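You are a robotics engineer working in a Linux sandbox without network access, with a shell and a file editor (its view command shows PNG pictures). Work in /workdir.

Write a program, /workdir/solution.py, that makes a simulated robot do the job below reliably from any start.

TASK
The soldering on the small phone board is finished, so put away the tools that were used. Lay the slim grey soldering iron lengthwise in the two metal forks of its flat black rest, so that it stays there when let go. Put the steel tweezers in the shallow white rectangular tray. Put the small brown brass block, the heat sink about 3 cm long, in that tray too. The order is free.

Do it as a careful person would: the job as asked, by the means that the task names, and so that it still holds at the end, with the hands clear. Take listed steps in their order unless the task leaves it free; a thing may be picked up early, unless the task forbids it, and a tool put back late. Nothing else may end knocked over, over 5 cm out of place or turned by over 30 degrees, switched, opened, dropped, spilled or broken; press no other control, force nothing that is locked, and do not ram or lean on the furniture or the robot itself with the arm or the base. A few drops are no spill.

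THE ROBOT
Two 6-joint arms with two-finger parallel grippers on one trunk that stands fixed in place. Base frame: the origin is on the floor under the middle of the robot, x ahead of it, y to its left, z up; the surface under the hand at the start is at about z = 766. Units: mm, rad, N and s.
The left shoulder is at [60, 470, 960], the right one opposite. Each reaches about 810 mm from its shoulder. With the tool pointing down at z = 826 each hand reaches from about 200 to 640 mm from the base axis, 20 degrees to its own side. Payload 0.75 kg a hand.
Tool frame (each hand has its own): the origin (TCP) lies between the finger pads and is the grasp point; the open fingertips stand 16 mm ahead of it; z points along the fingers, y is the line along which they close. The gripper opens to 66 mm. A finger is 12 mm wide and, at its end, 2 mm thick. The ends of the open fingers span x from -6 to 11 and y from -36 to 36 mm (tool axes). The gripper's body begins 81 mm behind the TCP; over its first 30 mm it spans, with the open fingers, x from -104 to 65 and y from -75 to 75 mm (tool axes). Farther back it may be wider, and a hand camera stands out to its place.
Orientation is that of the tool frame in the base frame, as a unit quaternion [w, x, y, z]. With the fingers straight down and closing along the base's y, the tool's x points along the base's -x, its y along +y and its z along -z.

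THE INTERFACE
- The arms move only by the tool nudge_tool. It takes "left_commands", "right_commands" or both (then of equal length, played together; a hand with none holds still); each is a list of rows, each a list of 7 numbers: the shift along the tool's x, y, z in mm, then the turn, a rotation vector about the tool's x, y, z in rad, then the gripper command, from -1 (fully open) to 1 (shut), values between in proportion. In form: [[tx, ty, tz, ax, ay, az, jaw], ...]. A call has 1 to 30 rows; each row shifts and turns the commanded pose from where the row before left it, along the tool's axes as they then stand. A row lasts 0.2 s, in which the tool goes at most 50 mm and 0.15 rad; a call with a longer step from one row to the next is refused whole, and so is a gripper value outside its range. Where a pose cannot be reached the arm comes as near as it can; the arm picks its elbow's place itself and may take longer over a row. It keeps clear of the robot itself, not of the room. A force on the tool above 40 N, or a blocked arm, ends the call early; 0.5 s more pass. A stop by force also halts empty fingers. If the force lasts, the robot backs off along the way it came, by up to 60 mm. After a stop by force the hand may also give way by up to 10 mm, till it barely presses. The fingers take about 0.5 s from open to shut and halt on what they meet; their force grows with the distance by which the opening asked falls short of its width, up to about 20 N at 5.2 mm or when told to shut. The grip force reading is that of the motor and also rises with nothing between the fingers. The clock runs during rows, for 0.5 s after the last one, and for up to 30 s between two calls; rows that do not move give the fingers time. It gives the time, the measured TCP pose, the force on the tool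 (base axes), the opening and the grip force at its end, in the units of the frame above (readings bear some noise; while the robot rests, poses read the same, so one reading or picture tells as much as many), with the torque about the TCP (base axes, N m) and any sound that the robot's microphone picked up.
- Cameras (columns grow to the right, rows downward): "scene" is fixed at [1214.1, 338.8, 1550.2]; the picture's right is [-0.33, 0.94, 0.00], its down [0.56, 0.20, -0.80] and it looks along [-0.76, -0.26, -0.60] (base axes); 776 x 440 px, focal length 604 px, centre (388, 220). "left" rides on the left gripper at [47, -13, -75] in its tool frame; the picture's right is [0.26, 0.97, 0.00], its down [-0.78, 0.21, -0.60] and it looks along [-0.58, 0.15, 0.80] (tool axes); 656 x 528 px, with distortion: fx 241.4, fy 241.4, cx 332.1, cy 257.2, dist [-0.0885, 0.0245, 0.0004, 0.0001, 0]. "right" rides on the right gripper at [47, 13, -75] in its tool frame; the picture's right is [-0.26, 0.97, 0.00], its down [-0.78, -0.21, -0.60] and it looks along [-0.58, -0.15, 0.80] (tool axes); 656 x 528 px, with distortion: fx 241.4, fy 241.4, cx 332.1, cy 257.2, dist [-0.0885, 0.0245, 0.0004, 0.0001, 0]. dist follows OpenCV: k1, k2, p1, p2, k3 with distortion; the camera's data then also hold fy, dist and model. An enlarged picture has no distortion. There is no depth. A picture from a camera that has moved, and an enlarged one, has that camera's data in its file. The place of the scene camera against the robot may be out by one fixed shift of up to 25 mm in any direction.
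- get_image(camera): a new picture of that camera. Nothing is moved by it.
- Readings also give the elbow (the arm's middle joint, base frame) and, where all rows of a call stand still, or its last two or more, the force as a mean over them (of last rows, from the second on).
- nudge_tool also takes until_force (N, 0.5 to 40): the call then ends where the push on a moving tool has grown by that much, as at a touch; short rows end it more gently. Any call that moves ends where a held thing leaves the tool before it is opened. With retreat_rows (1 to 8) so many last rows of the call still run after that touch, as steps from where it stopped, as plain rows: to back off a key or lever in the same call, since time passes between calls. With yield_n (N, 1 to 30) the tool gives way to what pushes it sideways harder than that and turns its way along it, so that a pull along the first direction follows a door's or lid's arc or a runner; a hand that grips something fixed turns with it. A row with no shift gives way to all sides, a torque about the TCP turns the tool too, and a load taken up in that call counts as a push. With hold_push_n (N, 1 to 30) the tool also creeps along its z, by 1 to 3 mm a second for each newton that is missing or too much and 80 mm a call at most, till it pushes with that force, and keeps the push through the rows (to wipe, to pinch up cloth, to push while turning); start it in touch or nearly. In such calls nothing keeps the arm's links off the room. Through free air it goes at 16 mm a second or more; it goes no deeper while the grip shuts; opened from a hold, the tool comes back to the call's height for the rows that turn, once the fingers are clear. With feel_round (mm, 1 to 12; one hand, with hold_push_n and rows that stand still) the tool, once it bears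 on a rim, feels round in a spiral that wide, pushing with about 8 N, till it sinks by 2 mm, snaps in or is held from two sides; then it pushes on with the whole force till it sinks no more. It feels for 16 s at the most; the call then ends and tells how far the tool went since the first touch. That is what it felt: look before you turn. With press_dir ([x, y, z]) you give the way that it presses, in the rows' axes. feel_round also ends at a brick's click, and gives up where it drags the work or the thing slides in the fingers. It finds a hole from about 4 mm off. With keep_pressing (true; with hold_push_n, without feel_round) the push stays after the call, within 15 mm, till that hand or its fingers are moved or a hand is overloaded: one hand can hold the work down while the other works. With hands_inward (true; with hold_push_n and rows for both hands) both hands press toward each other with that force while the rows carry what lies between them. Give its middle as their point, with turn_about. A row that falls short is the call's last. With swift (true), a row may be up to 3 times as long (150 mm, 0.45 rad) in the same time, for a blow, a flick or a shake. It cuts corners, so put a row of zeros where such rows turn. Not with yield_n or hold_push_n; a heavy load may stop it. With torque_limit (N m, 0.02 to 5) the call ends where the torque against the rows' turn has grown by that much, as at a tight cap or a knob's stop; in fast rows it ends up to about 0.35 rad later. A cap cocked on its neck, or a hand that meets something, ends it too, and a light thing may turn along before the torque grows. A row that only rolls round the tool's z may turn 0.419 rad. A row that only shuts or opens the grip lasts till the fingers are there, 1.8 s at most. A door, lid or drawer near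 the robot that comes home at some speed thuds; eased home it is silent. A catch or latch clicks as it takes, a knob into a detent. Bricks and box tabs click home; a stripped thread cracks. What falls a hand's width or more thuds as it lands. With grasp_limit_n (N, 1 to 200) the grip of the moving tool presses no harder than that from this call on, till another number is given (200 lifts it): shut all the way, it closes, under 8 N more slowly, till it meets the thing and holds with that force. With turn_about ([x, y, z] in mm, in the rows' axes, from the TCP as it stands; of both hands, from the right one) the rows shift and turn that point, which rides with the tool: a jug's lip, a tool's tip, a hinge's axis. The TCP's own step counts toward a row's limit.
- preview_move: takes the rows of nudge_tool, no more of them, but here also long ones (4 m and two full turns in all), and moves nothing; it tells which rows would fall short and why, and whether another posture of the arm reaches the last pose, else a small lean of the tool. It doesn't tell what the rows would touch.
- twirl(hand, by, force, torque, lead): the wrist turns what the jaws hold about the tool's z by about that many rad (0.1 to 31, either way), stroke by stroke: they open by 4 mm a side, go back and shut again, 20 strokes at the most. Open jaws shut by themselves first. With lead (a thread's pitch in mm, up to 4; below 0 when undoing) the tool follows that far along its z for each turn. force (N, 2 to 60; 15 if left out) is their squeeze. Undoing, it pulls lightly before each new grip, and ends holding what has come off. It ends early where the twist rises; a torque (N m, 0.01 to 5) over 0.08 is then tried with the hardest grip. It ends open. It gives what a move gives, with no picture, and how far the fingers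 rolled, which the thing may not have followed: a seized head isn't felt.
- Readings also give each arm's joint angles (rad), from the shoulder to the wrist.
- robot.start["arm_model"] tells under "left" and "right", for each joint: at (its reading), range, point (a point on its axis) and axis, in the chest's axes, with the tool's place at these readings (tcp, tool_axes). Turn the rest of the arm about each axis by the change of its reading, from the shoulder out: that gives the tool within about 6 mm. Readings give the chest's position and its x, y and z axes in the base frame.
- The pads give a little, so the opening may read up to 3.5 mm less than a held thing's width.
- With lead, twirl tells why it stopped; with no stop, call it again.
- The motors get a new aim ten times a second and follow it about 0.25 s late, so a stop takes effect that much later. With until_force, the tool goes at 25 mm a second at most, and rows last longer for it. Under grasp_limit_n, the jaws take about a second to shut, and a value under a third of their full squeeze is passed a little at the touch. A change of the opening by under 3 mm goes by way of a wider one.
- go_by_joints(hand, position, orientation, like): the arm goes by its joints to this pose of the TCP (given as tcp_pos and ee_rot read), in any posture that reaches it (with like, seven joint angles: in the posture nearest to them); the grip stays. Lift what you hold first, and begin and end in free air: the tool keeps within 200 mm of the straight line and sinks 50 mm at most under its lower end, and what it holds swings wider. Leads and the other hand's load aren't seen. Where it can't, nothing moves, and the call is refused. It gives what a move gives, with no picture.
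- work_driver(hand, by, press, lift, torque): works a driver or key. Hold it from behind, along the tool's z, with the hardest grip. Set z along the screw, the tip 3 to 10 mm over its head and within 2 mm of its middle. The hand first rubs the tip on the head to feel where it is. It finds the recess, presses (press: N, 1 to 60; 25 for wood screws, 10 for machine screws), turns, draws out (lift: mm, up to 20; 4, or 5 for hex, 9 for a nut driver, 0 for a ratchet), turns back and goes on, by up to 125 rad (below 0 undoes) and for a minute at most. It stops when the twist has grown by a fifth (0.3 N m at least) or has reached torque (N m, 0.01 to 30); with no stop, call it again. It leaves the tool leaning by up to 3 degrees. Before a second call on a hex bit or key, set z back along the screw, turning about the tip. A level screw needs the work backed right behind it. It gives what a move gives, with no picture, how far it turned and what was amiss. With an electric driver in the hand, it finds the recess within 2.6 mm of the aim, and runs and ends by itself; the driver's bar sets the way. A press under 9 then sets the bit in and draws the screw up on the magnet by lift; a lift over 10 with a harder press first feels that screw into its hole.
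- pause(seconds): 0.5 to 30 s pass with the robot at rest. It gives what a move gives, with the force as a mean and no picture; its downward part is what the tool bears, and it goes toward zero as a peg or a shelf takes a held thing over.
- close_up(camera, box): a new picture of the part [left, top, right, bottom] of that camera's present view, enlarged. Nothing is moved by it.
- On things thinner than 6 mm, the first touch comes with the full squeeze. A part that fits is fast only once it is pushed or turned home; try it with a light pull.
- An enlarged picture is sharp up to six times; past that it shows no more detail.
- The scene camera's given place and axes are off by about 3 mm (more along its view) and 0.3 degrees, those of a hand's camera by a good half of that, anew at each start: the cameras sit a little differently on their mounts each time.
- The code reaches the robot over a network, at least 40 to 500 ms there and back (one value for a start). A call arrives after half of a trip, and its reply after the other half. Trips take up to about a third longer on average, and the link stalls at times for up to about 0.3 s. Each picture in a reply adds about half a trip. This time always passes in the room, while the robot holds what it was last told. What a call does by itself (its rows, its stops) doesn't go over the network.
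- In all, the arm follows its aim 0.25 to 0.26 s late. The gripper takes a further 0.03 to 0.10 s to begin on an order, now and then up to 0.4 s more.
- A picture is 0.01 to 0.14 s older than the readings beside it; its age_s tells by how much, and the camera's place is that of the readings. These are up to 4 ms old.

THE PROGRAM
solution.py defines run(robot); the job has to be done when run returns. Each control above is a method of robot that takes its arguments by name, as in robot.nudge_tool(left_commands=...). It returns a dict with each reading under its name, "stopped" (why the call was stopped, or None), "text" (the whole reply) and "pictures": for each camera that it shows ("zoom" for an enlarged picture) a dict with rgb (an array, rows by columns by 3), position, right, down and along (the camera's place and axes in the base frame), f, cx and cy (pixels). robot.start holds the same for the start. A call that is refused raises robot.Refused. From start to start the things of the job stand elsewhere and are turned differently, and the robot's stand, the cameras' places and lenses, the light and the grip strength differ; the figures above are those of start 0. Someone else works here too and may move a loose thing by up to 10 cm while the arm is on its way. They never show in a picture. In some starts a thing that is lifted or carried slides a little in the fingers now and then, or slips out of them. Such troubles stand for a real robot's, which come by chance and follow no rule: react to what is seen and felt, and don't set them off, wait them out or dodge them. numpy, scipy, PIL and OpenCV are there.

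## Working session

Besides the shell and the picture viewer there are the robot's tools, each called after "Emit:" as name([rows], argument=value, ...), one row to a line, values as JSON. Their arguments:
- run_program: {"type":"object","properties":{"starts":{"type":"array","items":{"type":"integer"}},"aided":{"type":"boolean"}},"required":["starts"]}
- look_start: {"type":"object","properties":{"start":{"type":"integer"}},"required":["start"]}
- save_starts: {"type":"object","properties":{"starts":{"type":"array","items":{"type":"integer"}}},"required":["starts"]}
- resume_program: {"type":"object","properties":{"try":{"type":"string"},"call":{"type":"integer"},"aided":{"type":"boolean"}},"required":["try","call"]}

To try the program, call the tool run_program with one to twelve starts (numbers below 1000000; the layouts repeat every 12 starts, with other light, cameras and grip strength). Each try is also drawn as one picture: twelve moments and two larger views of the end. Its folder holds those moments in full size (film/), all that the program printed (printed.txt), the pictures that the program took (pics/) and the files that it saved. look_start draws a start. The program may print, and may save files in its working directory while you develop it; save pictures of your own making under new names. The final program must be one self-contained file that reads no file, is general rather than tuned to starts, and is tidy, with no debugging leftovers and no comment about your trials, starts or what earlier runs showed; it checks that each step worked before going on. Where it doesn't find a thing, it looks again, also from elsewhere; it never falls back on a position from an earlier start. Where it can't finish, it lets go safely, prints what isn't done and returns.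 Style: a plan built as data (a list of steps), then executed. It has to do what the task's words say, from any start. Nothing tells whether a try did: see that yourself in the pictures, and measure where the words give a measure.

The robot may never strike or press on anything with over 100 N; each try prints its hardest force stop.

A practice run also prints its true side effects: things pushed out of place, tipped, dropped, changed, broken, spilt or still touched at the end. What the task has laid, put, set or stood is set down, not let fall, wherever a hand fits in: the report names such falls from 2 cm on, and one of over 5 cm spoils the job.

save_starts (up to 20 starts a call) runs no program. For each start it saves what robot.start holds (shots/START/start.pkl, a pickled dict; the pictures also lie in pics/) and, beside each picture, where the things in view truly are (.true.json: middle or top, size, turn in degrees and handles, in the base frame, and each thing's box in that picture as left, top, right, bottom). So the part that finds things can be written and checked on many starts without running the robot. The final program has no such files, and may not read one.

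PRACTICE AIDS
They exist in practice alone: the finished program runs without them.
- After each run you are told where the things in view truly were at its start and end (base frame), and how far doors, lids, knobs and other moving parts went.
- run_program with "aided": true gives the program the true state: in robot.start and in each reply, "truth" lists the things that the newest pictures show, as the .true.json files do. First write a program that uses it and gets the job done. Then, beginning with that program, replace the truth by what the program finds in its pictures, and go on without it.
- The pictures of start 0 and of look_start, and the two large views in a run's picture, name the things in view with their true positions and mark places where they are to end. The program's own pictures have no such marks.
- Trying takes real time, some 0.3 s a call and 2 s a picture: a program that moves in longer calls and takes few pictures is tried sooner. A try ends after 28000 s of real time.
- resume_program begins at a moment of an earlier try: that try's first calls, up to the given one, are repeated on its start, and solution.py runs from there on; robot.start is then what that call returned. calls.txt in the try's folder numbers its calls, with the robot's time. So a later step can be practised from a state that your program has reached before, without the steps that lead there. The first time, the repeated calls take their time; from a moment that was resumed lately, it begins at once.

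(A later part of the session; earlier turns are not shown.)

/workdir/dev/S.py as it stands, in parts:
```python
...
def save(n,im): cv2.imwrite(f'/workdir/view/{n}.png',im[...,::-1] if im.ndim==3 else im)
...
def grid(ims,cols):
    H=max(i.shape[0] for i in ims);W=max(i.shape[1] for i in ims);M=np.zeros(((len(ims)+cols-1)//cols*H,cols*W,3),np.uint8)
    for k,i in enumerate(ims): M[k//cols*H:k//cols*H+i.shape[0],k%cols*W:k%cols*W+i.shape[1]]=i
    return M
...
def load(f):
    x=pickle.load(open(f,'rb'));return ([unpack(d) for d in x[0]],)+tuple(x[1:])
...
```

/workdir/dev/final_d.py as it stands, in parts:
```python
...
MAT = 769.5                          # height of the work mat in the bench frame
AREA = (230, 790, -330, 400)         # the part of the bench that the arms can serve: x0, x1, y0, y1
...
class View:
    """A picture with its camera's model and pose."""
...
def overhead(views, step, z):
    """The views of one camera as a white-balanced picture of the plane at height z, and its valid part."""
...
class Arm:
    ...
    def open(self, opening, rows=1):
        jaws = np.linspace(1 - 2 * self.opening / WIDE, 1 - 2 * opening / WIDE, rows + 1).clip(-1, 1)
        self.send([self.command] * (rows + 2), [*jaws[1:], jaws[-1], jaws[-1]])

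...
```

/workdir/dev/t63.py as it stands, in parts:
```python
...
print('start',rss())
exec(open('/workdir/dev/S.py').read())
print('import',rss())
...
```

View /workdir/view/a.png

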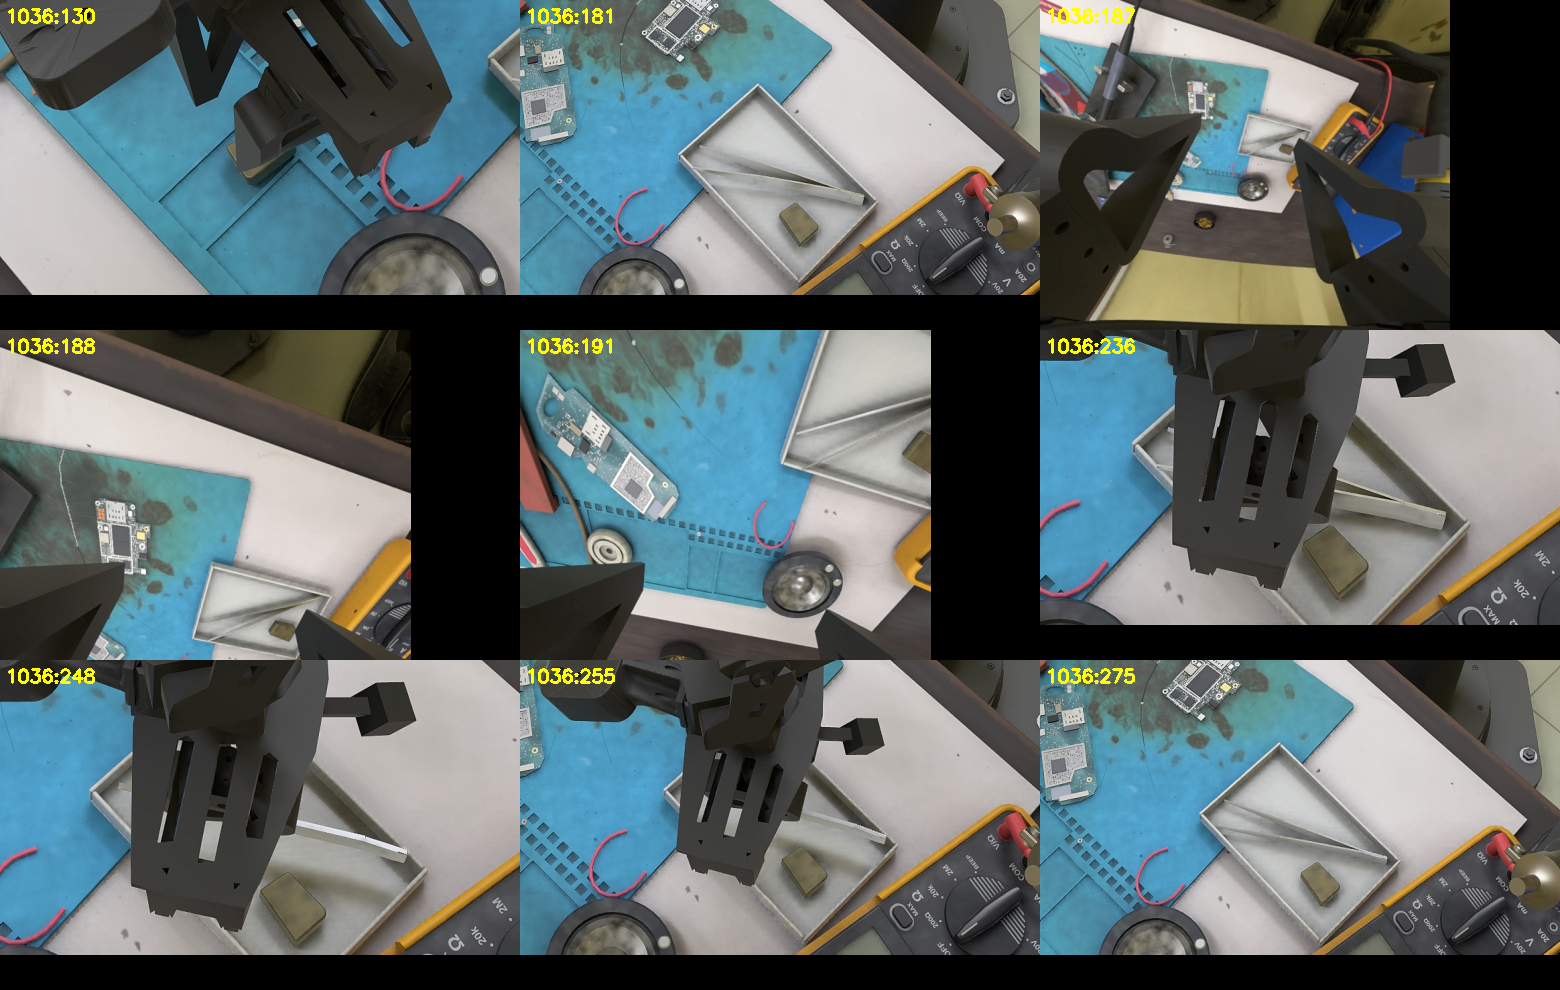

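View /workdir/view/b.png

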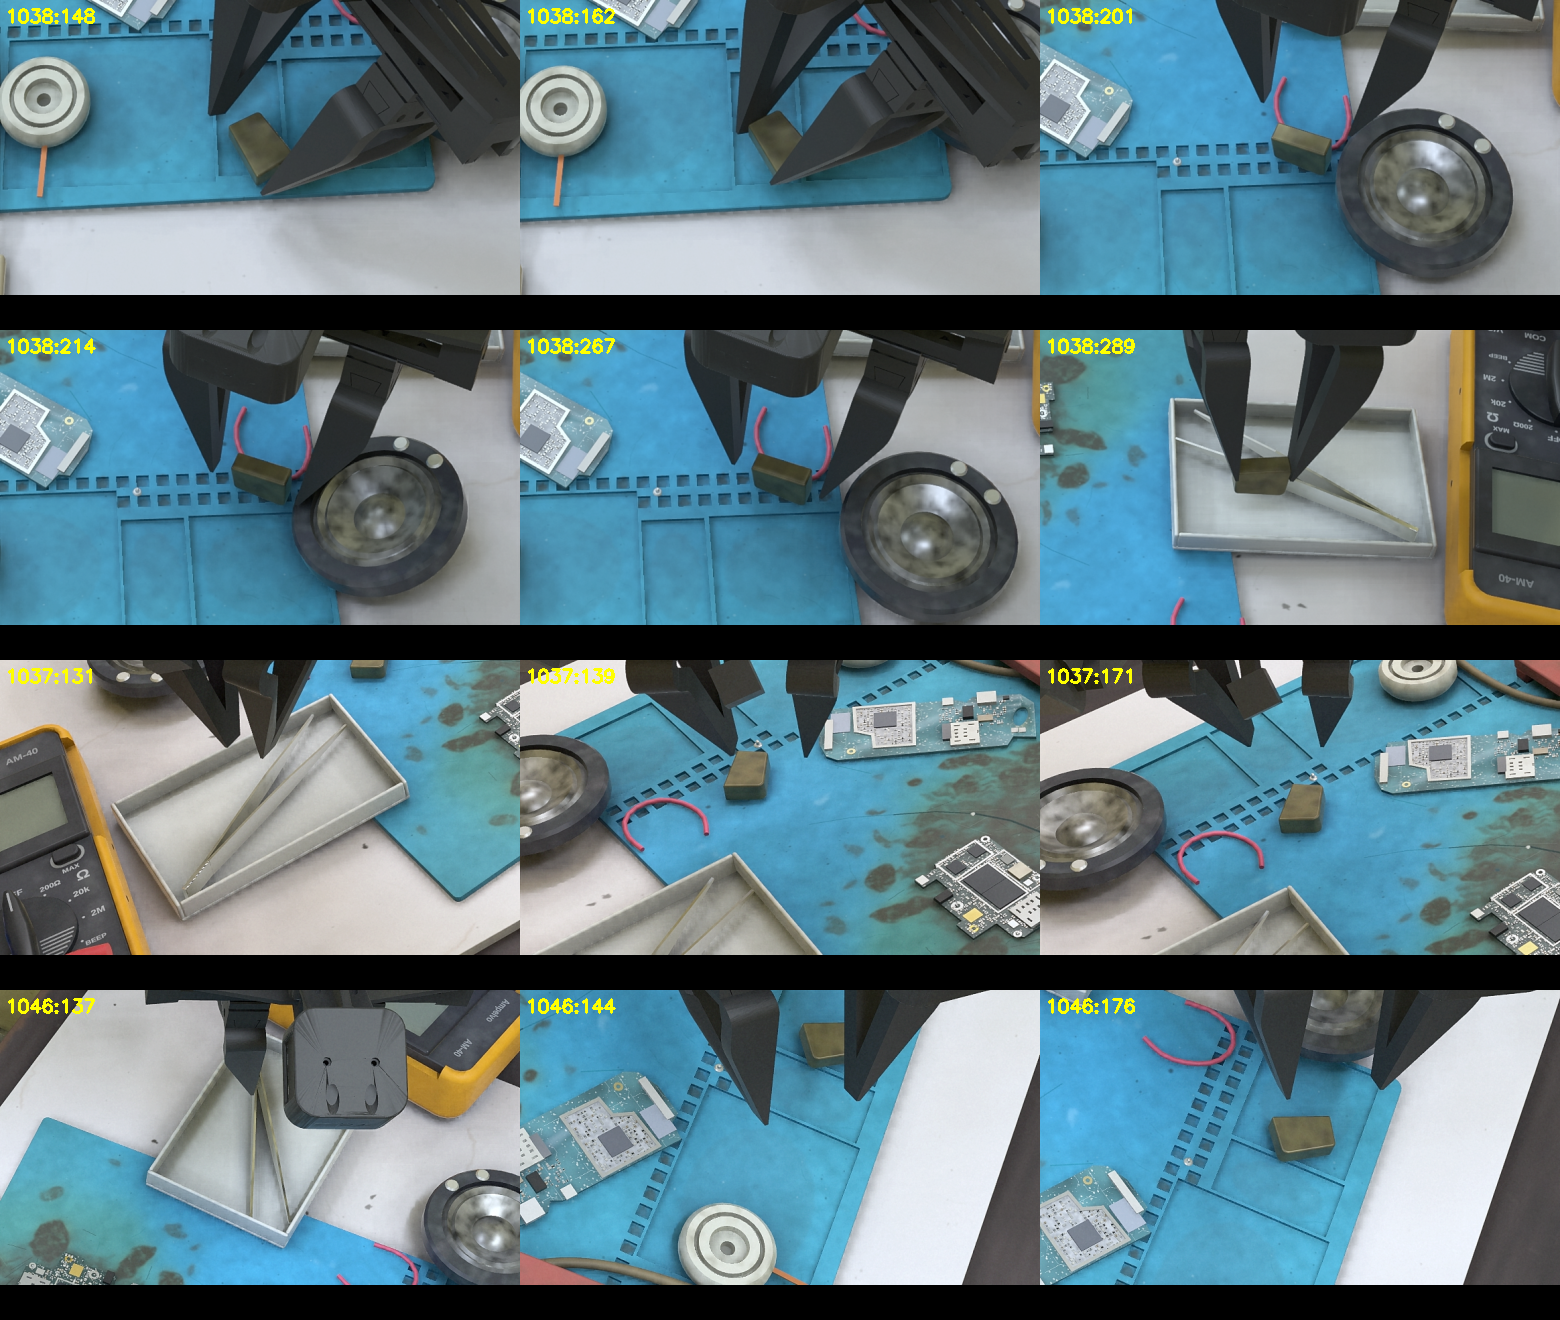

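```bash
cd /workdir && cat > dev/t66.py <<'E'
exec(open('/workdir/dev/S.py').read())
rows=[]
for s,rng,c in ((1037,range(144,150),(519,127)),(1046,range(150,156),(607,95))):
    fs=sorted(glob.glob(f'runs/044_start{s}/pics/*.png')); first=[]
    for f in fs[3:]:
        if 'zoom' not in f: break
        first.append(f)
    for group in (first,[f'runs/044_start{s}/pics/{n:03d}_zoom.png' for n in rng]):
        vs=[View({**json.load(open(f[:-3]+'json')),'rgb':cv2.imread(f)[...,::-1]}) for f in group]
        for v in vs: v.white=np.ones(3)*255
        p,_=overhead(vs,0.5,MAT+5); i,j=(c[0]-AREA[0])*2,(c[1]-AREA[2])*2
        im=np.ascontiguousarray((255*p[i-180:i+180,j-180:j+180].clip(0,1)**.85).astype(np.uint8)); cv2.putText(im,str(s),(5,22),0,.6,(255,255,0),2); cv2.line(im,(10,345),(110,345),(255,255,0),2); cv2.putText(im,'5 cm',(30,338),0,.5,(255,255,0),1); rows.append(im)
save('c',grid(rows,4))
E
python3 dev/t66.py
```

```text
(no output)
```

View /workdir/view/c.png

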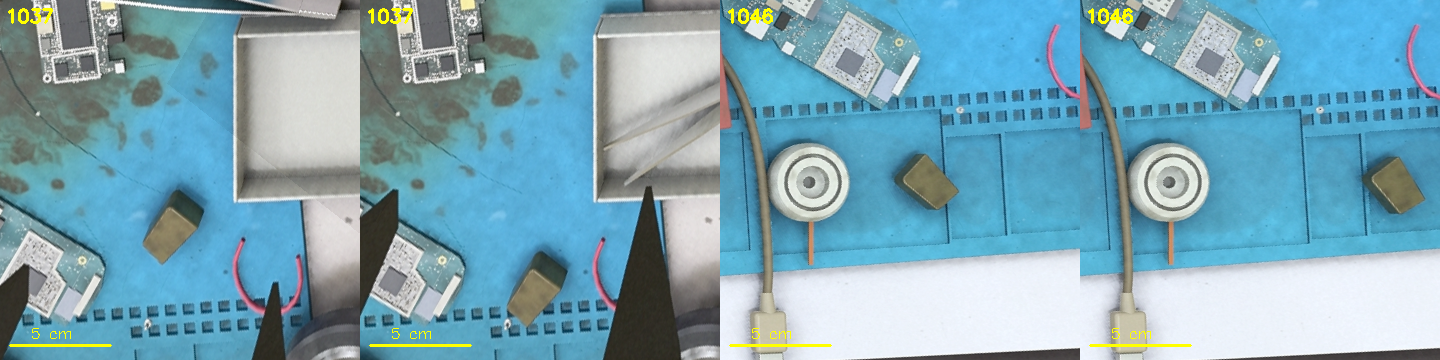

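Emit:
run_program(starts=[1048,1049,1050,1051,1052,1053,1054,1055,1056,1057,1058,1059])

```text
start 1048: the program ran to its end; ended at 329 s after 160 calls; force stops 0; side effects: none; picture: runs/045_start1048/film.png
truly, at the start (base frame, mm): soldering iron middle [362.0, -36.0, 776.0], turned -27.0 degrees; iron rest top [446.0, -51.0, 803.0], turned 150.0 degrees; steel tweezers middle [411.0, 148.0, 775.0], turned 173.0 degrees; parts tray top [460.0, 220.0, 770.0], turned -92.0 degrees; brass heat sink middle [592.0, 126.0, 774.0], turned 161.0 degrees; hot air wand middle [382.0, 381.0, 902.0], turned -96.0 degrees; red test plug middle [381.0, 332.0, 811.0], turned -99.0 degrees; black test plug middle [371.0, 342.0, 805.0], turned -99.0 degrees; iron rest middle [458.0, -58.0, 800.0], turned -119.0 degrees; meter range dial middle [424.0, 343.0, 802.0], turned to -0.0 degrees (shut -120.0, open 120.0); meter max button middle [458.0, 312.0, 802.0], slid to -0.0 (shut 0.0, open 2.0); dirty usb cable middle [454.0, -117.0, 771.0]; round opening pick middle [445.0, -150.0, 770.0], turned -90.0 degrees; iron temperature knob middle [351.0, 462.0, 849.0], turned to 0.0 degrees (shut -120.0, open 120.0); meter hold button middle [466.0, 363.0, 798.0], slid to -0.0 (shut 0.0, open 2.0); red backing film middle [465.0, -140.0, 770.0], turned -90.0 degrees
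truly, at the end (base frame, mm): soldering iron middle [431.0, -41.0, 806.0], turned -118.0 degrees; iron rest top [446.0, -51.0, 803.0], turned 150.0 degrees; steel tweezers middle [464.0, 220.0, 775.0], turned 153.0 degrees; parts tray top [460.0, 221.0, 770.0], turned -92.0 degrees; brass heat sink middle [478.0, 189.0, 776.0], turned 165.0 degrees; hot air wand middle [382.0, 381.0, 902.0], turned -96.0 degrees; red test plug middle [381.0, 332.0, 811.0], turned -99.0 degrees; glue cap middle [334.0, -259.0, 767.0], turned -93.0 degrees; black test plug middle [371.0, 342.0, 805.0], turned -99.0 degrees; glue tube middle [392.0, -262.0, 775.0], turned -93.0 degrees; gold usb-c plug middle [388.0, -297.0, 763.0], turned -96.0 degrees; charging port board middle [392.0, -318.0, 760.0], turned -90.0 degrees; black usb-c plug middle [411.0, -238.0, 763.0], turned -86.0 degrees; meter range dial middle [424.0, 343.0, 802.0], turned to -0.0 degrees (shut -120.0, open 120.0); meter max button middle [458.0, 312.0, 802.0], slid to -0.0 (shut 0.0, open 2.0); tweezer leaf middle [456.0, 225.0, 775.0], turned to -0.0 degrees (shut 0.0, open 10.0)
truly, parts that move: meter range dial turns from -120 (shut) to 120 (open) degrees: -0 at the start, -0 to -0 on the way, -0 at the end; meter max button slides from 0 (shut) to 2 (open) mm: -0 at the start, -0 to -0 on the way, -0 at the end; iron temperature knob turns from -120 (shut) to 120 (open) degrees: 0 at the start, 0 to 0 on the way, 0 at the end; meter hold button slides from 0 (shut) to 2 (open) mm: -0 at the start, -0 to -0 on the way, -0 at the end; tweezer leaf turns from 0 (shut) to 10 (open) degrees: -0 at the start, -0 to 10.5 on the way, -0 at the end; uv torch button slides from 0 (shut) to 2 (open) mm: -0 at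 the start, -0 to -0 on the way, -0 at the end
Done: the soldering iron into the iron rest
Done: the tweezers into the tray
Done: the heat sink into the tray

start 1049: the program ran to its end; ended at 370 s after 179 calls; force stops 0; side effects: none; picture: runs/045_start1049/film.png
truly, at the start (base frame, mm): soldering iron middle [364.0, -36.0, 776.0], turned -25.0 degrees; iron rest top [445.0, -53.0, 803.0], turned 148.0 degrees; steel tweezers middle [411.0, 148.0, 775.0], turned 172.0 degrees; parts tray top [460.0, 220.0, 770.0], turned -92.0 degrees; brass heat sink middle [519.0, 127.0, 774.0], turned -52.0 degrees; hot air wand middle [382.0, 381.0, 902.0], turned -96.0 degrees; red test plug middle [381.0, 332.0, 811.0], turned -99.0 degrees; black test plug middle [371.0, 342.0, 805.0], turned -99.0 degrees; iron rest middle [456.0, -60.0, 800.0], turned -121.0 degrees; meter max button middle [458.0, 312.0, 802.0], slid to -0.0 (shut 0.0, open 2.0); tweezer leaf middle [402.0, 150.0, 775.0], turned to -0.0 degrees (shut 0.0, open 10.0); meter range dial middle [424.0, 343.0, 802.0], turned to -0.0 degrees (shut -120.0, open 120.0); dirty usb cable middle [454.0, -117.0, 771.0]; round opening pick middle [445.0, -150.0, 770.0], turned -90.0 degrees; parts tray middle [460.0, 220.0, 774.0], turned -90.0 degrees; red backing film middle [465.0, -140.0, 770.0], turned -90.0 degrees
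truly, at the end (base frame, mm): soldering iron middle [431.0, -43.0, 806.0], turned -120.0 degrees; iron rest top [445.0, -54.0, 802.0], turned 148.0 degrees; steel tweezers middle [469.0, 218.0, 775.0], turned 152.0 degrees; parts tray top [460.0, 220.0, 770.0], turned -92.0 degrees; brass heat sink middle [448.0, 253.0, 774.0], turned 34.0 degrees; hot air wand middle [382.0, 381.0, 902.0], turned -96.0 degrees; red test plug middle [381.0, 332.0, 811.0], turned -99.0 degrees; black test plug middle [371.0, 342.0, 805.0], turned -99.0 degrees; glue cap middle [334.0, -259.0, 767.0], turned -93.0 degrees; meter range dial middle [424.0, 343.0, 802.0], turned to -0.0 degrees (shut -120.0, open 120.0); glue tube middle [392.0, -262.0, 775.0], turned -93.0 degrees; meter max button middle [458.0, 312.0, 802.0], slid to -0.0 (shut 0.0, open 2.0); gold usb-c plug middle [388.0, -297.0, 763.0], turned -96.0 degrees; black usb-c plug middle [411.0, -238.0, 763.0], turned -86.0 degrees; charging port board middle [392.0, -318.0, 760.0], turned -90.0 degrees; tweezer leaf middle [461.0, 223.0, 775.0], turned to -0.0 degrees (shut 0.0, open 10.0)
truly, parts that move: meter max button slides from 0 (shut) to 2 (open) mm: -0 at the start, -0 to -0 on the way, -0 at the end; tweezer leaf turns from 0 (shut) to 10 (open) degrees: -0 at the start, -0 to 10.5 on the way, -0 at the end; meter range dial turns from -120 (shut) to 120 (open) degrees: -0 at the start, -0 to -0 on the way, -0 at the end; iron temperature knob turns from -120 (shut) to 120 (open) degrees: 0 at the start, 0 to 0 on the way, 0 at the end; uv torch button slides from 0 (shut) to 2 (open) mm: -0 at the start, -0 to -0 on the way, -0 at the end
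Setback with the heat sink, at approach: no heat sink in the place last seen
Done: the soldering iron into the iron rest
Done: the tweezers into the tray
Done: the heat sink into the tray

start 1050: the program ran to its end; ended at 530 s after 227 calls; force stops 5, the hardest at 40 N; side effects: none; picture: runs/045_start1050/film.png
truly, at the start (base frame, mm): soldering iron middle [416.0, -37.0, 776.0], turned -23.0 degrees; iron rest top [497.0, -49.0, 804.0], turned 153.0 degrees; steel tweezers middle [461.0, 148.0, 775.0], turned 173.0 degrees; parts tray top [510.0, 220.0, 770.0], turned -92.0 degrees; brass heat sink middle [674.0, 128.0, 774.0], turned -158.0 degrees; hot air wand middle [432.0, 381.0, 902.0], turned -96.0 degrees; red test plug middle [431.0, 332.0, 811.0], turned -99.0 degrees; black test plug middle [421.0, 342.0, 805.0], turned -99.0 degrees; meter range dial middle [474.0, 343.0, 802.0], turned to -0.0 degrees (shut -120.0, open 120.0); meter max button middle [508.0, 312.0, 802.0], slid to -0.0 (shut 0.0, open 2.0); iron temperature knob middle [401.0, 462.0, 849.0], turned to 0.0 degrees (shut -120.0, open 120.0); meter hold button middle [516.0, 363.0, 798.0], slid to -0.0 (shut 0.0, open 2.0); multimeter middle [507.0, 336.0, 781.0], turned -99.0 degrees; iron switch middle [404.0, 461.0, 801.0], slid to -0.0 (shut 0.0, open 12.0); parts tray middle [510.0, 220.0, 774.0], turned -90.0 degrees; air flow knob middle [398.0, 512.0, 849.0], turned to -120.0 degrees (shut -120.0, open 120.0)
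truly, at the end (base frame, mm): soldering iron middle [482.0, -40.0, 807.0], turned -111.0 degrees; iron rest top [497.0, -49.0, 803.0], turned 153.0 degrees; steel tweezers middle [512.0, 224.0, 775.0], turned -152.0 degrees; parts tray top [510.0, 220.0, 770.0], turned -92.0 degrees; brass heat sink middle [522.0, 250.0, 774.0], turned -43.0 degrees; hot air wand middle [432.0, 381.0, 902.0], turned -96.0 degrees; glue cap middle [384.0, -259.0, 767.0], turned -93.0 degrees; red test plug middle [431.0, 332.0, 811.0], turned -99.0 degrees; black test plug middle [421.0, 342.0, 805.0], turned -99.0 degrees; glue tube middle [442.0, -262.0, 775.0], turned -93.0 degrees; gold usb-c plug middle [438.0, -297.0, 763.0], turned -96.0 degrees; iron temperature knob middle [401.0, 462.0, 849.0], turned to 0.0 degrees (shut -120.0, open 120.0); charging port board middle [442.0, -318.0, 760.0], turned -90.0 degrees; black usb-c plug middle [461.0, -238.0, 763.0], turned -86.0 degrees; meter range dial middle [474.0, 343.0, 802.0], turned to -0.0 degrees (shut -120.0, open 120.0); meter max button middle [508.0, 312.0, 802.0], slid to -0.0 (shut 0.0, open 2.0)
truly, parts that move: meter range dial turns from -120 (shut) to 120 (open) degrees: -0 at the start, -0 to -0 on the way, -0 at the end; meter max button slides from 0 (shut) to 2 (open) mm: -0 at the start, -0 to -0 on the way, -0 at the end; iron temperature knob turns from -120 (shut) to 120 (open) degrees: 0 at the start, 0 to 0 on the way, 0 at the end; meter hold button slides from 0 (shut) to 2 (open) mm: -0 at the start, -0 to -0 on the way, -0 at the end; iron switch slides from 0 (shut) to 12 (open) mm: -0 at the start, -0 to -0 on the way, -0 at the end; air flow knob turns from -120 (shut) to 120 (open) degrees: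 -120 at the start, -120 to -120 on the way, -120 at the end; tweezer leaf turns from 0 (shut) to 10 (open) degrees: -0 at the start, -0 to 10.5 on the way, -0 at the end; uv torch button slides from 0 (shut) to 2 (open) mm: -0 at the start, -0 to -0 on the way, -0 at the end
Setback with the heat sink, at carry: it slipped out of the fingers
Done: the soldering iron into the iron rest
Done: the tweezers into the tray
Done: the heat sink into the tray

start 1051: the program ran to its end; ended at 412 s after 201 calls; force stops 0; side effects: none; picture: runs/045_start1051/film.png
truly, at the start (base frame, mm): soldering iron middle [363.0, -36.0, 776.0], turned -26.0 degrees; iron rest top [446.0, -51.0, 803.0], turned 150.0 degrees; steel tweezers middle [411.0, 149.0, 775.0], turned 173.0 degrees; parts tray top [460.0, 220.0, 770.0], turned -92.0 degrees; brass heat sink middle [539.0, 139.0, 774.0], turned -108.0 degrees; hot air wand middle [382.0, 381.0, 902.0], turned -96.0 degrees; round opening pick middle [445.0, -150.0, 770.0], turned -90.0 degrees; red test plug middle [380.0, 332.0, 811.0], turned -99.0 degrees; tweezer leaf middle [402.0, 151.0, 775.0], turned to -0.0 degrees (shut 0.0, open 10.0); dirty usb cable middle [454.0, -117.0, 771.0]; iron rest middle [458.0, -57.0, 800.0], turned -119.0 degrees; red backing film middle [465.0, -140.0, 770.0], turned -90.0 degrees; parts tray middle [460.0, 220.0, 774.0], turned -90.0 degrees; black test plug middle [371.0, 342.0, 805.0], turned -99.0 degrees; meter max button middle [458.0, 312.0, 802.0], slid to -0.0 (shut 0.0, open 2.0); brown usb-c plug middle [495.0, -168.0, 769.0], turned -76.0 degrees
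truly, at the end (base frame, mm): soldering iron middle [431.0, -39.0, 806.0], turned -118.0 degrees; iron rest top [447.0, -49.0, 803.0], turned 150.0 degrees; steel tweezers middle [462.0, 225.0, 775.0], turned -148.0 degrees; parts tray top [460.0, 220.0, 770.0], turned -92.0 degrees; brass heat sink middle [442.0, 191.0, 776.0], turned -98.0 degrees; hot air wand middle [382.0, 381.0, 902.0], turned -96.0 degrees; red test plug middle [380.0, 332.0, 811.0], turned -99.0 degrees; black test plug middle [371.0, 342.0, 805.0], turned -99.0 degrees; glue cap middle [334.0, -259.0, 767.0], turned -93.0 degrees; glue tube middle [392.0, -262.0, 775.0], turned -93.0 degrees; meter range dial middle [424.0, 343.0, 802.0], turned to -0.0 degrees (shut -120.0, open 120.0); gold usb-c plug middle [388.0, -297.0, 763.0], turned -96.0 degrees; meter max button middle [458.0, 312.0, 802.0], slid to -0.0 (shut 0.0, open 2.0); black usb-c plug middle [411.0, -238.0, 763.0], turned -86.0 degrees; charging port board middle [392.0, -318.0, 760.0], turned -90.0 degrees; tweezer leaf middle [453.0, 221.0, 775.0], turned to -0.0 degrees (shut 0.0, open 10.0)
truly, parts that move: tweezer leaf turns from 0 (shut) to 10 (open) degrees: -0 at the start, -0 to 10.5 on the way, -0 at the end; meter max button slides from 0 (shut) to 2 (open) mm: -0 at the start, -0 to -0 on the way, -0 at the end; uv torch button slides from 0 (shut) to 2 (open) mm: -0 at the start, -0 to -0 on the way, -0 at the end; iron temperature knob turns from -120 (shut) to 120 (open) degrees: 0 at the start, 0 to 0 on the way, 0 at the end; meter range dial turns from -120 (shut) to 120 (open) degrees: -0 at the start, -0 to -0 on the way, -0 at the end; meter hold button slides from 0 (shut) to 2 (open) mm: -0 at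 the start, -0 to -0 on the way, -0 at the end
Setback with the heat sink, at carry: it slipped out of the fingers
Done: the soldering iron into the iron rest
Done: the tweezers into the tray
Done: the heat sink into the tray

start 1052: the program ran to its end; ended at 360 s after 157 calls; force stops 0; side effects: none; picture: runs/045_start1052/film.png
truly, at the start (base frame, mm): soldering iron middle [416.0, -37.0, 776.0], turned -23.0 degrees; iron rest top [497.0, -51.0, 804.0], turned 153.0 degrees; steel tweezers middle [461.0, 149.0, 775.0], turned 172.0 degrees; parts tray top [510.0, 220.0, 770.0], turned -92.0 degrees; brass heat sink middle [568.0, 121.0, 774.0], turned -51.0 degrees; hot air wand middle [432.0, 381.0, 902.0], turned -96.0 degrees; red test plug middle [430.0, 332.0, 811.0], turned -99.0 degrees; black test plug middle [421.0, 342.0, 805.0], turned -99.0 degrees; meter range dial middle [474.0, 343.0, 802.0], turned to -0.0 degrees (shut -120.0, open 120.0); meter max button middle [508.0, 312.0, 802.0], slid to -0.0 (shut 0.0, open 2.0); tweezer leaf middle [452.0, 151.0, 775.0], turned to -0.0 degrees (shut 0.0, open 10.0); parts tray middle [510.0, 220.0, 774.0], turned -90.0 degrees; multimeter middle [507.0, 336.0, 781.0], turned -99.0 degrees; meter hold button middle [516.0, 363.0, 798.0], slid to -0.0 (shut 0.0, open 2.0); iron temperature knob middle [401.0, 463.0, 849.0], turned to 0.0 degrees (shut -120.0, open 120.0); sim holder middle [450.0, 74.0, 772.0], turned -83.0 degrees
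truly, at the end (base frame, mm): soldering iron middle [480.0, -42.0, 807.0], turned -110.0 degrees; iron rest top [497.0, -49.0, 804.0], turned 153.0 degrees; steel tweezers middle [512.0, 224.0, 775.0], turned -149.0 degrees; parts tray top [510.0, 220.0, 770.0], turned -92.0 degrees; brass heat sink middle [523.0, 251.0, 774.0], turned 21.0 degrees; hot air wand middle [432.0, 381.0, 902.0], turned -96.0 degrees; red test plug middle [430.0, 332.0, 811.0], turned -99.0 degrees; glue cap middle [384.0, -259.0, 767.0], turned -93.0 degrees; black test plug middle [421.0, 342.0, 805.0], turned -99.0 degrees; glue tube middle [442.0, -262.0, 775.0], turned -93.0 degrees; gold usb-c plug middle [438.0, -297.0, 763.0], turned -96.0 degrees; meter range dial middle [474.0, 343.0, 802.0], turned to -0.0 degrees (shut -120.0, open 120.0); black usb-c plug middle [461.0, -238.0, 763.0], turned -86.0 degrees; charging port board middle [442.0, -318.0, 760.0], turned -90.0 degrees; meter max button middle [508.0, 312.0, 802.0], slid to -0.0 (shut 0.0, open 2.0); tweezer leaf middle [503.0, 220.0, 775.0], turned to -0.0 degrees (shut 0.0, open 10.0)
truly, parts that move: meter range dial turns from -120 (shut) to 120 (open) degrees: -0 at the start, -0 to -0 on the way, -0 at the end; meter max button slides from 0 (shut) to 2 (open) mm: -0 at the start, -0 to -0 on the way, -0 at the end; tweezer leaf turns from 0 (shut) to 10 (open) degrees: -0 at the start, -0 to 10.5 on the way, -0 at the end; meter hold button slides from 0 (shut) to 2 (open) mm: -0 at the start, -0 to -0 on the way, -0 at the end; iron temperature knob turns from -120 (shut) to 120 (open) degrees: 0 at the start, 0 to 0 on the way, 0 at the end; uv torch button slides from 0 (shut) to 2 (open) mm: -0 at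 the start, -0 to -0 on the way, -0 at the end
Done: the soldering iron into the iron rest
Done: the tweezers into the tray
Done: the heat sink into the tray

start 1053: the program ran to its end; ended at 684 s after 324 calls; force stops 0; side effects: none; picture: runs/045_start1053/film.png
truly, at the start (base frame, mm): soldering iron middle [362.0, -36.0, 776.0], turned -27.0 degrees; iron rest top [446.0, -51.0, 803.0], turned 150.0 degrees; steel tweezers middle [411.0, 148.0, 775.0], turned 173.0 degrees; parts tray top [460.0, 220.0, 770.0], turned -92.0 degrees; brass heat sink middle [600.0, 111.0, 774.0], turned -103.0 degrees; hot air wand middle [382.0, 381.0, 902.0], turned -96.0 degrees; red test plug middle [381.0, 332.0, 811.0], turned -99.0 degrees; meter max button middle [458.0, 312.0, 802.0], slid to -0.0 (shut 0.0, open 2.0); meter range dial middle [424.0, 343.0, 802.0], turned to -0.0 degrees (shut -120.0, open 120.0); black test plug middle [371.0, 342.0, 805.0], turned -99.0 degrees; meter hold button middle [466.0, 363.0, 798.0], slid to -0.0 (shut 0.0, open 2.0); multimeter middle [457.0, 336.0, 781.0], turned -99.0 degrees; iron temperature knob middle [351.0, 462.0, 849.0], turned to 0.0 degrees (shut -120.0, open 120.0); parts tray middle [460.0, 220.0, 774.0], turned -90.0 degrees; iron rest middle [457.0, -57.0, 801.0], turned -119.0 degrees; round opening pick middle [445.0, -150.0, 770.0], turned -90.0 degrees
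truly, at the end (base frame, mm): soldering iron middle [429.0, -41.0, 806.0], turned -116.0 degrees; iron rest top [446.0, -51.0, 803.0], turned 150.0 degrees; steel tweezers middle [482.0, 217.0, 775.0], turned 151.0 degrees; parts tray top [476.0, 219.0, 770.0], turned -90.0 degrees; brass heat sink middle [493.0, 190.0, 776.0], turned -94.0 degrees; hot air wand middle [382.0, 381.0, 902.0], turned -96.0 degrees; red test plug middle [381.0, 332.0, 811.0], turned -99.0 degrees; glue cap middle [334.0, -259.0, 767.0], turned -93.0 degrees; black test plug middle [371.0, 342.0, 805.0], turned -99.0 degrees; glue tube middle [392.0, -262.0, 775.0], turned -93.0 degrees; gold usb-c plug middle [388.0, -297.0, 763.0], turned -96.0 degrees; charging port board middle [392.0, -318.0, 760.0], turned -90.0 degrees; black usb-c plug middle [411.0, -238.0, 763.0], turned -86.0 degrees; meter range dial middle [424.0, 343.0, 802.0], turned to -0.0 degrees (shut -120.0, open 120.0); meter max button middle [458.0, 312.0, 802.0], slid to -0.0 (shut 0.0, open 2.0); blue bit holder middle [446.0, -239.0, 763.0], turned -71.0 degrees
truly, parts that move: meter max button slides from 0 (shut) to 2 (open) mm: -0 at the start, -0 to -0 on the way, -0 at the end; meter range dial turns from -120 (shut) to 120 (open) degrees: -0 at the start, -0 to -0 on the way, -0 at the end; meter hold button slides from 0 (shut) to 2 (open) mm: -0 at the start, -0 to -0 on the way, -0 at the end; iron temperature knob turns from -120 (shut) to 120 (open) degrees: 0 at the start, 0 to 0 on the way, 0 at the end; tweezer leaf turns from 0 (shut) to 10 (open) degrees: -0 at the start, -0 to 10.5 on the way, -0 at the end; uv torch button slides from 0 (shut) to 2 (open) mm: -0 at the start, -0 to -0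 on the way, -0 at the end; air flow knob turns from -120 (shut) to 120 (open) degrees: -120 at the start, -120 to -120 on the way, -120 at the end
Setback with the tweezers, at set_down: it does not go down into the tray
Setback with the tweezers, at set_down: no tray in the place last seen
Setback with the heat sink, at approach: no heat sink in the place last seen
Done: the soldering iron into the iron rest
Done: the tweezers into the tray
Done: the heat sink into the tray

start 1054: the program ran to its end; ended at 329 s after 163 calls; force stops 0; side effects: none; picture: runs/045_start1054/film.png
truly, at the start (base frame, mm): soldering iron middle [366.0, -87.0, 776.0], turned -23.0 degrees; iron rest top [447.0, -102.0, 804.0], turned 153.0 degrees; steel tweezers middle [411.0, 98.0, 775.0], turned 173.0 degrees; parts tray top [460.0, 170.0, 770.0], turned -92.0 degrees; brass heat sink middle [538.0, 67.0, 774.0], turned -105.0 degrees; hot air wand middle [382.0, 331.0, 902.0], turned -96.0 degrees; red test plug middle [381.0, 282.0, 811.0], turned -99.0 degrees; black test plug middle [371.0, 292.0, 805.0], turned -99.0 degrees; meter max button middle [458.0, 262.0, 802.0], slid to -0.0 (shut 0.0, open 2.0); meter range dial middle [424.0, 293.0, 802.0], turned to -0.0 degrees (shut -120.0, open 120.0); parts tray middle [460.0, 170.0, 774.0], turned -90.0 degrees; tweezer leaf middle [402.0, 100.0, 775.0], turned to -0.0 degrees (shut 0.0, open 10.0); multimeter middle [457.0, 286.0, 781.0], turned -99.0 degrees; meter hold button middle [466.0, 313.0, 798.0], slid to -0.0 (shut 0.0, open 2.0); iron temperature knob middle [351.0, 412.0, 849.0], turned to 0.0 degrees (shut -120.0, open 120.0); iron rest middle [459.0, -107.0, 801.0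], turned -116.0 degrees
truly, at the end (base frame, mm): soldering iron middle [430.0, -92.0, 807.0], turned -114.0 degrees; iron rest top [447.0, -100.0, 804.0], turned 152.0 degrees; steel tweezers middle [463.0, 173.0, 775.0], turned -151.0 degrees; parts tray top [460.0, 170.0, 770.0], turned -92.0 degrees; brass heat sink middle [470.0, 197.0, 774.0], turned -75.0 degrees; hot air wand middle [382.0, 331.0, 902.0], turned -96.0 degrees; red test plug middle [381.0, 282.0, 811.0], turned -99.0 degrees; black test plug middle [371.0, 292.0, 805.0], turned -99.0 degrees; glue cap middle [334.0, -309.0, 767.0], turned -93.0 degrees; meter range dial middle [424.0, 293.0, 802.0], turned to -0.0 degrees (shut -120.0, open 120.0); glue tube middle [392.0, -312.0, 775.0], turned -93.0 degrees; meter max button middle [458.0, 262.0, 802.0], slid to -0.0 (shut 0.0, open 2.0); cable tag middle [395.0, -295.0, 762.0], turned -90.0 degrees; black usb-c plug middle [411.0, -288.0, 763.0], turned -86.0 degrees; gold usb-c plug middle [388.0, -347.0, 763.0], turned -96.0 degrees; meter hold button middle [466.0, 313.0, 798.0], slid to -0.0 (shut 0.0, open 2.0)
truly, parts that move: meter max button slides from 0 (shut) to 2 (open) mm: -0 at the start, -0 to -0 on the way, -0 at the end; meter range dial turns from -120 (shut) to 120 (open) degrees: -0 at the start, -0 to -0 on the way, -0 at the end; tweezer leaf turns from 0 (shut) to 10 (open) degrees: -0 at the start, -0 to 10.5 on the way, -0 at the end; meter hold button slides from 0 (shut) to 2 (open) mm: -0 at the start, -0 to -0 on the way, -0 at the end; iron temperature knob turns from -120 (shut) to 120 (open) degrees: 0 at the start, 0 to 0 on the way, 0 at the end; air flow knob turns from -120 (shut) to 120 (open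) degrees: -120 at the start, -120 to -120 on the way, -120 at the end
Done: the soldering iron into the iron rest
Done: the tweezers into the tray
Done: the heat sink into the tray

start 1055: the program ran to its end; ended at 318 s after 154 calls; force stops 0; side effects: none; picture: runs/045_start1055/film.png
truly, at the start (base frame, mm): soldering iron middle [412.0, 15.0, 776.0], turned -27.0 degrees; iron rest top [496.0, -4.0, 803.0], turned 150.0 degrees; steel tweezers middle [461.0, 198.0, 775.0], turned 173.0 degrees; parts tray top [510.0, 270.0, 770.0], turned -92.0 degrees; brass heat sink middle [600.0, 178.0, 774.0], turned 147.0 degrees; hot air wand middle [432.0, 431.0, 902.0], turned -96.0 degrees; red test plug middle [431.0, 382.0, 811.0], turned -99.0 degrees; black test plug middle [421.0, 392.0, 805.0], turned -99.0 degrees; meter range dial middle [474.0, 393.0, 802.0], turned to -0.0 degrees (shut -120.0, open 120.0); meter max button middle [508.0, 362.0, 802.0], slid to -0.0 (shut 0.0, open 2.0); meter hold button middle [516.0, 413.0, 798.0], slid to -0.0 (shut 0.0, open 2.0); multimeter middle [507.0, 386.0, 781.0], turned -99.0 degrees; iron temperature knob middle [401.0, 512.0, 849.0], turned to 0.0 degrees (shut -120.0, open 120.0); parts tray middle [510.0, 270.0, 774.0], turned -90.0 degrees; tweezer leaf middle [452.0, 200.0, 775.0], turned to -0.0 degrees (shut 0.0, open 10.0); iron switch middle [404.0, 511.0, 801.0], slid to -0.0 (shut 0.0, open 12.0)
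truly, at the end (base frame, mm): soldering iron middle [479.0, 7.0, 807.0], turned -113.0 degrees; iron rest top [496.0, -2.0, 803.0], turned 150.0 degrees; steel tweezers middle [510.0, 273.0, 775.0], turned -147.0 degrees; parts tray top [510.0, 270.0, 770.0], turned -92.0 degrees; brass heat sink middle [492.0, 235.0, 776.0], turned 168.0 degrees; hot air wand middle [432.0, 431.0, 902.0], turned -96.0 degrees; glue cap middle [384.0, -209.0, 767.0], turned -93.0 degrees; red test plug middle [431.0, 382.0, 811.0], turned -99.0 degrees; glue tube middle [442.0, -212.0, 775.0], turned -93.0 degrees; black test plug middle [421.0, 392.0, 805.0], turned -99.0 degrees; gold usb-c plug middle [438.0, -247.0, 763.0], turned -96.0 degrees; charging port board middle [442.0, -268.0, 760.0], turned -90.0 degrees; black usb-c plug middle [461.0, -188.0, 763.0], turned -86.0 degrees; sim holder middle [450.0, 124.0, 772.0], turned -83.0 degrees; phone main board middle [472.0, 132.0, 771.0], turned -83.0 degrees; flex strip middle [467.0, -302.0, 760.0], turned -90.0 degrees
truly, parts that move: meter range dial turns from -120 (shut) to 120 (open) degrees: -0 at the start, -0 to -0 on the way, -0 at the end; meter max button slides from 0 (shut) to 2 (open) mm: -0 at the start, -0 to -0 on the way, -0 at the end; meter hold button slides from 0 (shut) to 2 (open) mm: -0 at the start, -0 to -0 on the way, -0 at the end; iron temperature knob turns from -120 (shut) to 120 (open) degrees: 0 at the start, 0 to 0 on the way, 0 at the end; tweezer leaf turns from 0 (shut) to 10 (open) degrees: -0 at the start, -0 to 10.5 on the way, -0 at the end; iron switch slides from 0 (shut) to 12 (open) mm: -0 at the start, -0 to -0 on the way, -0 at the end; uv torch button slides from 0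 (shut) to 2 (open) mm: -0 at the start, -0 to -0 on the way, -0 at the end
Done: the soldering iron into the iron rest
Done: the tweezers into the tray
Done: the heat sink into the tray

start 1056: the program ran to its end; ended at 353 s after 146 calls; force stops 0; side effects: none; picture: runs/045_start1056/film.png
truly, at the start (base frame, mm): soldering iron middle [362.0, -36.0, 776.0], turned -27.0 degrees; iron rest top [446.0, -51.0, 803.0], turned 150.0 degrees; steel tweezers middle [411.0, 148.0, 775.0], turned 172.0 degrees; parts tray top [460.0, 220.0, 770.0], turned -92.0 degrees; brass heat sink middle [596.0, 88.0, 774.0], turned -32.0 degrees; hot air wand middle [382.0, 381.0, 902.0], turned -96.0 degrees; iron rest middle [457.0, -57.0, 801.0], turned -119.0 degrees; dirty usb cable middle [454.0, -117.0, 771.0]; round opening pick middle [445.0, -150.0, 770.0], turned -90.0 degrees; red backing film middle [465.0, -140.0, 770.0], turned -90.0 degrees; red test plug middle [381.0, 332.0, 811.0], turned -99.0 degrees; black test plug middle [371.0, 342.0, 805.0], turned -99.0 degrees; glue cap middle [334.0, -259.0, 767.0], turned -93.0 degrees; black usb-c plug middle [411.0, -238.0, 763.0], turned -86.0 degrees; cable tag middle [395.0, -245.0, 762.0], turned -90.0 degrees; meter max button middle [458.0, 312.0, 802.0], slid to -0.0 (shut 0.0, open 2.0)
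truly, at the end (base frame, mm): soldering iron middle [432.0, -41.0, 807.0], turned -118.0 degrees; iron rest top [446.0, -51.0, 803.0], turned 150.0 degrees; steel tweezers middle [467.0, 218.0, 775.0], turned 149.0 degrees; parts tray top [460.0, 220.0, 770.0], turned -92.0 degrees; brass heat sink middle [448.0, 250.0, 774.0], turned 19.0 degrees; hot air wand middle [382.0, 381.0, 902.0], turned -96.0 degrees; red test plug middle [381.0, 332.0, 811.0], turned -99.0 degrees; glue cap middle [334.0, -259.0, 767.0], turned -93.0 degrees; black test plug middle [371.0, 342.0, 805.0], turned -99.0 degrees; glue tube middle [392.0, -262.0, 775.0], turned -93.0 degrees; gold usb-c plug middle [388.0, -297.0, 763.0], turned -96.0 degrees; meter range dial middle [424.0, 343.0, 802.0], turned to -0.0 degrees (shut -120.0, open 120.0); black usb-c plug middle [411.0, -238.0, 763.0], turned -86.0 degrees; charging port board middle [392.0, -318.0, 760.0], turned -90.0 degrees; iron temperature knob middle [351.0, 462.0, 849.0], turned to 0.0 degrees (shut -120.0, open 120.0); meter max button middle [458.0, 312.0, 802.0], slid to -0.0 (shut 0.0, open 2.0)
truly, parts that move: meter max button slides from 0 (shut) to 2 (open) mm: -0 at the start, -0 to -0 on the way, -0 at the end; uv torch button slides from 0 (shut) to 2 (open) mm: -0 at the start, -0 to -0 on the way, -0 at the end; tweezer leaf turns from 0 (shut) to 10 (open) degrees: -0 at the start, -0 to 10.5 on the way, -0 at the end; iron temperature knob turns from -120 (shut) to 120 (open) degrees: 0 at the start, 0 to 0 on the way, 0 at the end; meter range dial turns from -120 (shut) to 120 (open) degrees: -0 at the start, -0 to -0 on the way, -0 at the end; meter hold button slides from 0 (shut) to 2 (open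) mm: -0 at the start, -0 to -0 on the way, -0 at the end
Done: the soldering iron into the iron rest
Done: the tweezers into the tray
Done: the heat sink into the tray

start 1057: the program ran to its end; ended at 316 s after 157 calls; force stops 0; side effects: none; picture: runs/045_start1057/film.png
truly, at the start (base frame, mm): soldering iron middle [363.0, -36.0, 776.0], turned -26.0 degrees; iron rest top [446.0, -53.0, 803.0], turned 150.0 degrees; steel tweezers middle [411.0, 149.0, 775.0], turned 173.0 degrees; parts tray top [460.0, 220.0, 770.0], turned -92.0 degrees; brass heat sink middle [597.0, 118.0, 774.0], turned -75.0 degrees; hot air wand middle [382.0, 381.0, 902.0], turned -96.0 degrees; meter max button middle [458.0, 312.0, 802.0], slid to -0.0 (shut 0.0, open 2.0); red test plug middle [380.0, 332.0, 811.0], turned -99.0 degrees; meter range dial middle [424.0, 343.0, 802.0], turned to -0.0 degrees (shut -120.0, open 120.0); parts tray middle [460.0, 220.0, 774.0], turned -90.0 degrees; black test plug middle [371.0, 342.0, 805.0], turned -99.0 degrees; multimeter middle [457.0, 336.0, 781.0], turned -99.0 degrees; meter hold button middle [466.0, 363.0, 798.0], slid to -0.0 (shut 0.0, open 2.0); iron rest middle [458.0, -59.0, 800.0], turned -119.0 degrees; tweezer leaf middle [402.0, 151.0, 775.0], turned to -0.0 degrees (shut 0.0, open 10.0); dirty usb cable middle [454.0, -117.0, 771.0]
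truly, at the end (base frame, mm): soldering iron middle [431.0, -42.0, 807.0], turned -117.0 degrees; iron rest top [446.0, -51.0, 803.0], turned 150.0 degrees; steel tweezers middle [466.0, 219.0, 775.0], turned 151.0 degrees; parts tray top [460.0, 220.0, 770.0], turned -92.0 degrees; brass heat sink middle [448.0, 250.0, 774.0], turned 14.0 degrees; hot air wand middle [382.0, 381.0, 902.0], turned -96.0 degrees; red test plug middle [380.0, 332.0, 811.0], turned -99.0 degrees; glue cap middle [334.0, -259.0, 767.0], turned -93.0 degrees; black test plug middle [371.0, 342.0, 805.0], turned -99.0 degrees; glue tube middle [392.0, -262.0, 775.0], turned -93.0 degrees; gold usb-c plug middle [388.0, -297.0, 763.0], turned -96.0 degrees; charging port board middle [392.0, -318.0, 760.0], turned -90.0 degrees; black usb-c plug middle [411.0, -238.0, 763.0], turned -86.0 degrees; meter range dial middle [424.0, 343.0, 802.0], turned to -0.0 degrees (shut -120.0, open 120.0); meter max button middle [458.0, 312.0, 802.0], slid to -0.0 (shut 0.0, open 2.0); sim holder middle [400.0, 74.0, 772.0], turned -83.0 degrees
truly, parts that move: meter max button slides from 0 (shut) to 2 (open) mm: -0 at the start, -0 to -0 on the way, -0 at the end; meter range dial turns from -120 (shut) to 120 (open) degrees: -0 at the start, -0 to -0 on the way, -0 at the end; meter hold button slides from 0 (shut) to 2 (open) mm: -0 at the start, -0 to -0 on the way, -0 at the end; tweezer leaf turns from 0 (shut) to 10 (open) degrees: -0 at the start, -0 to 10.5 on the way, -0 at the end; iron temperature knob turns from -120 (shut) to 120 (open) degrees: 0 at the start, 0 to 0 on the way, 0 at the end; uv torch button slides from 0 (shut) to 2 (open) mm: -0 at the start, -0 to -0 on the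 way, -0 at the end; iron switch slides from 0 (shut) to 12 (open) mm: -0 at the start, -0 to -0 on the way, -0 at the end
Done: the soldering iron into the iron rest
Done: the tweezers into the tray
Done: the heat sink into the tray

start 1058: the program ran to its end; ended at 447 s after 192 calls; force stops 0; side effects: none; picture: runs/045_start1058/film.png
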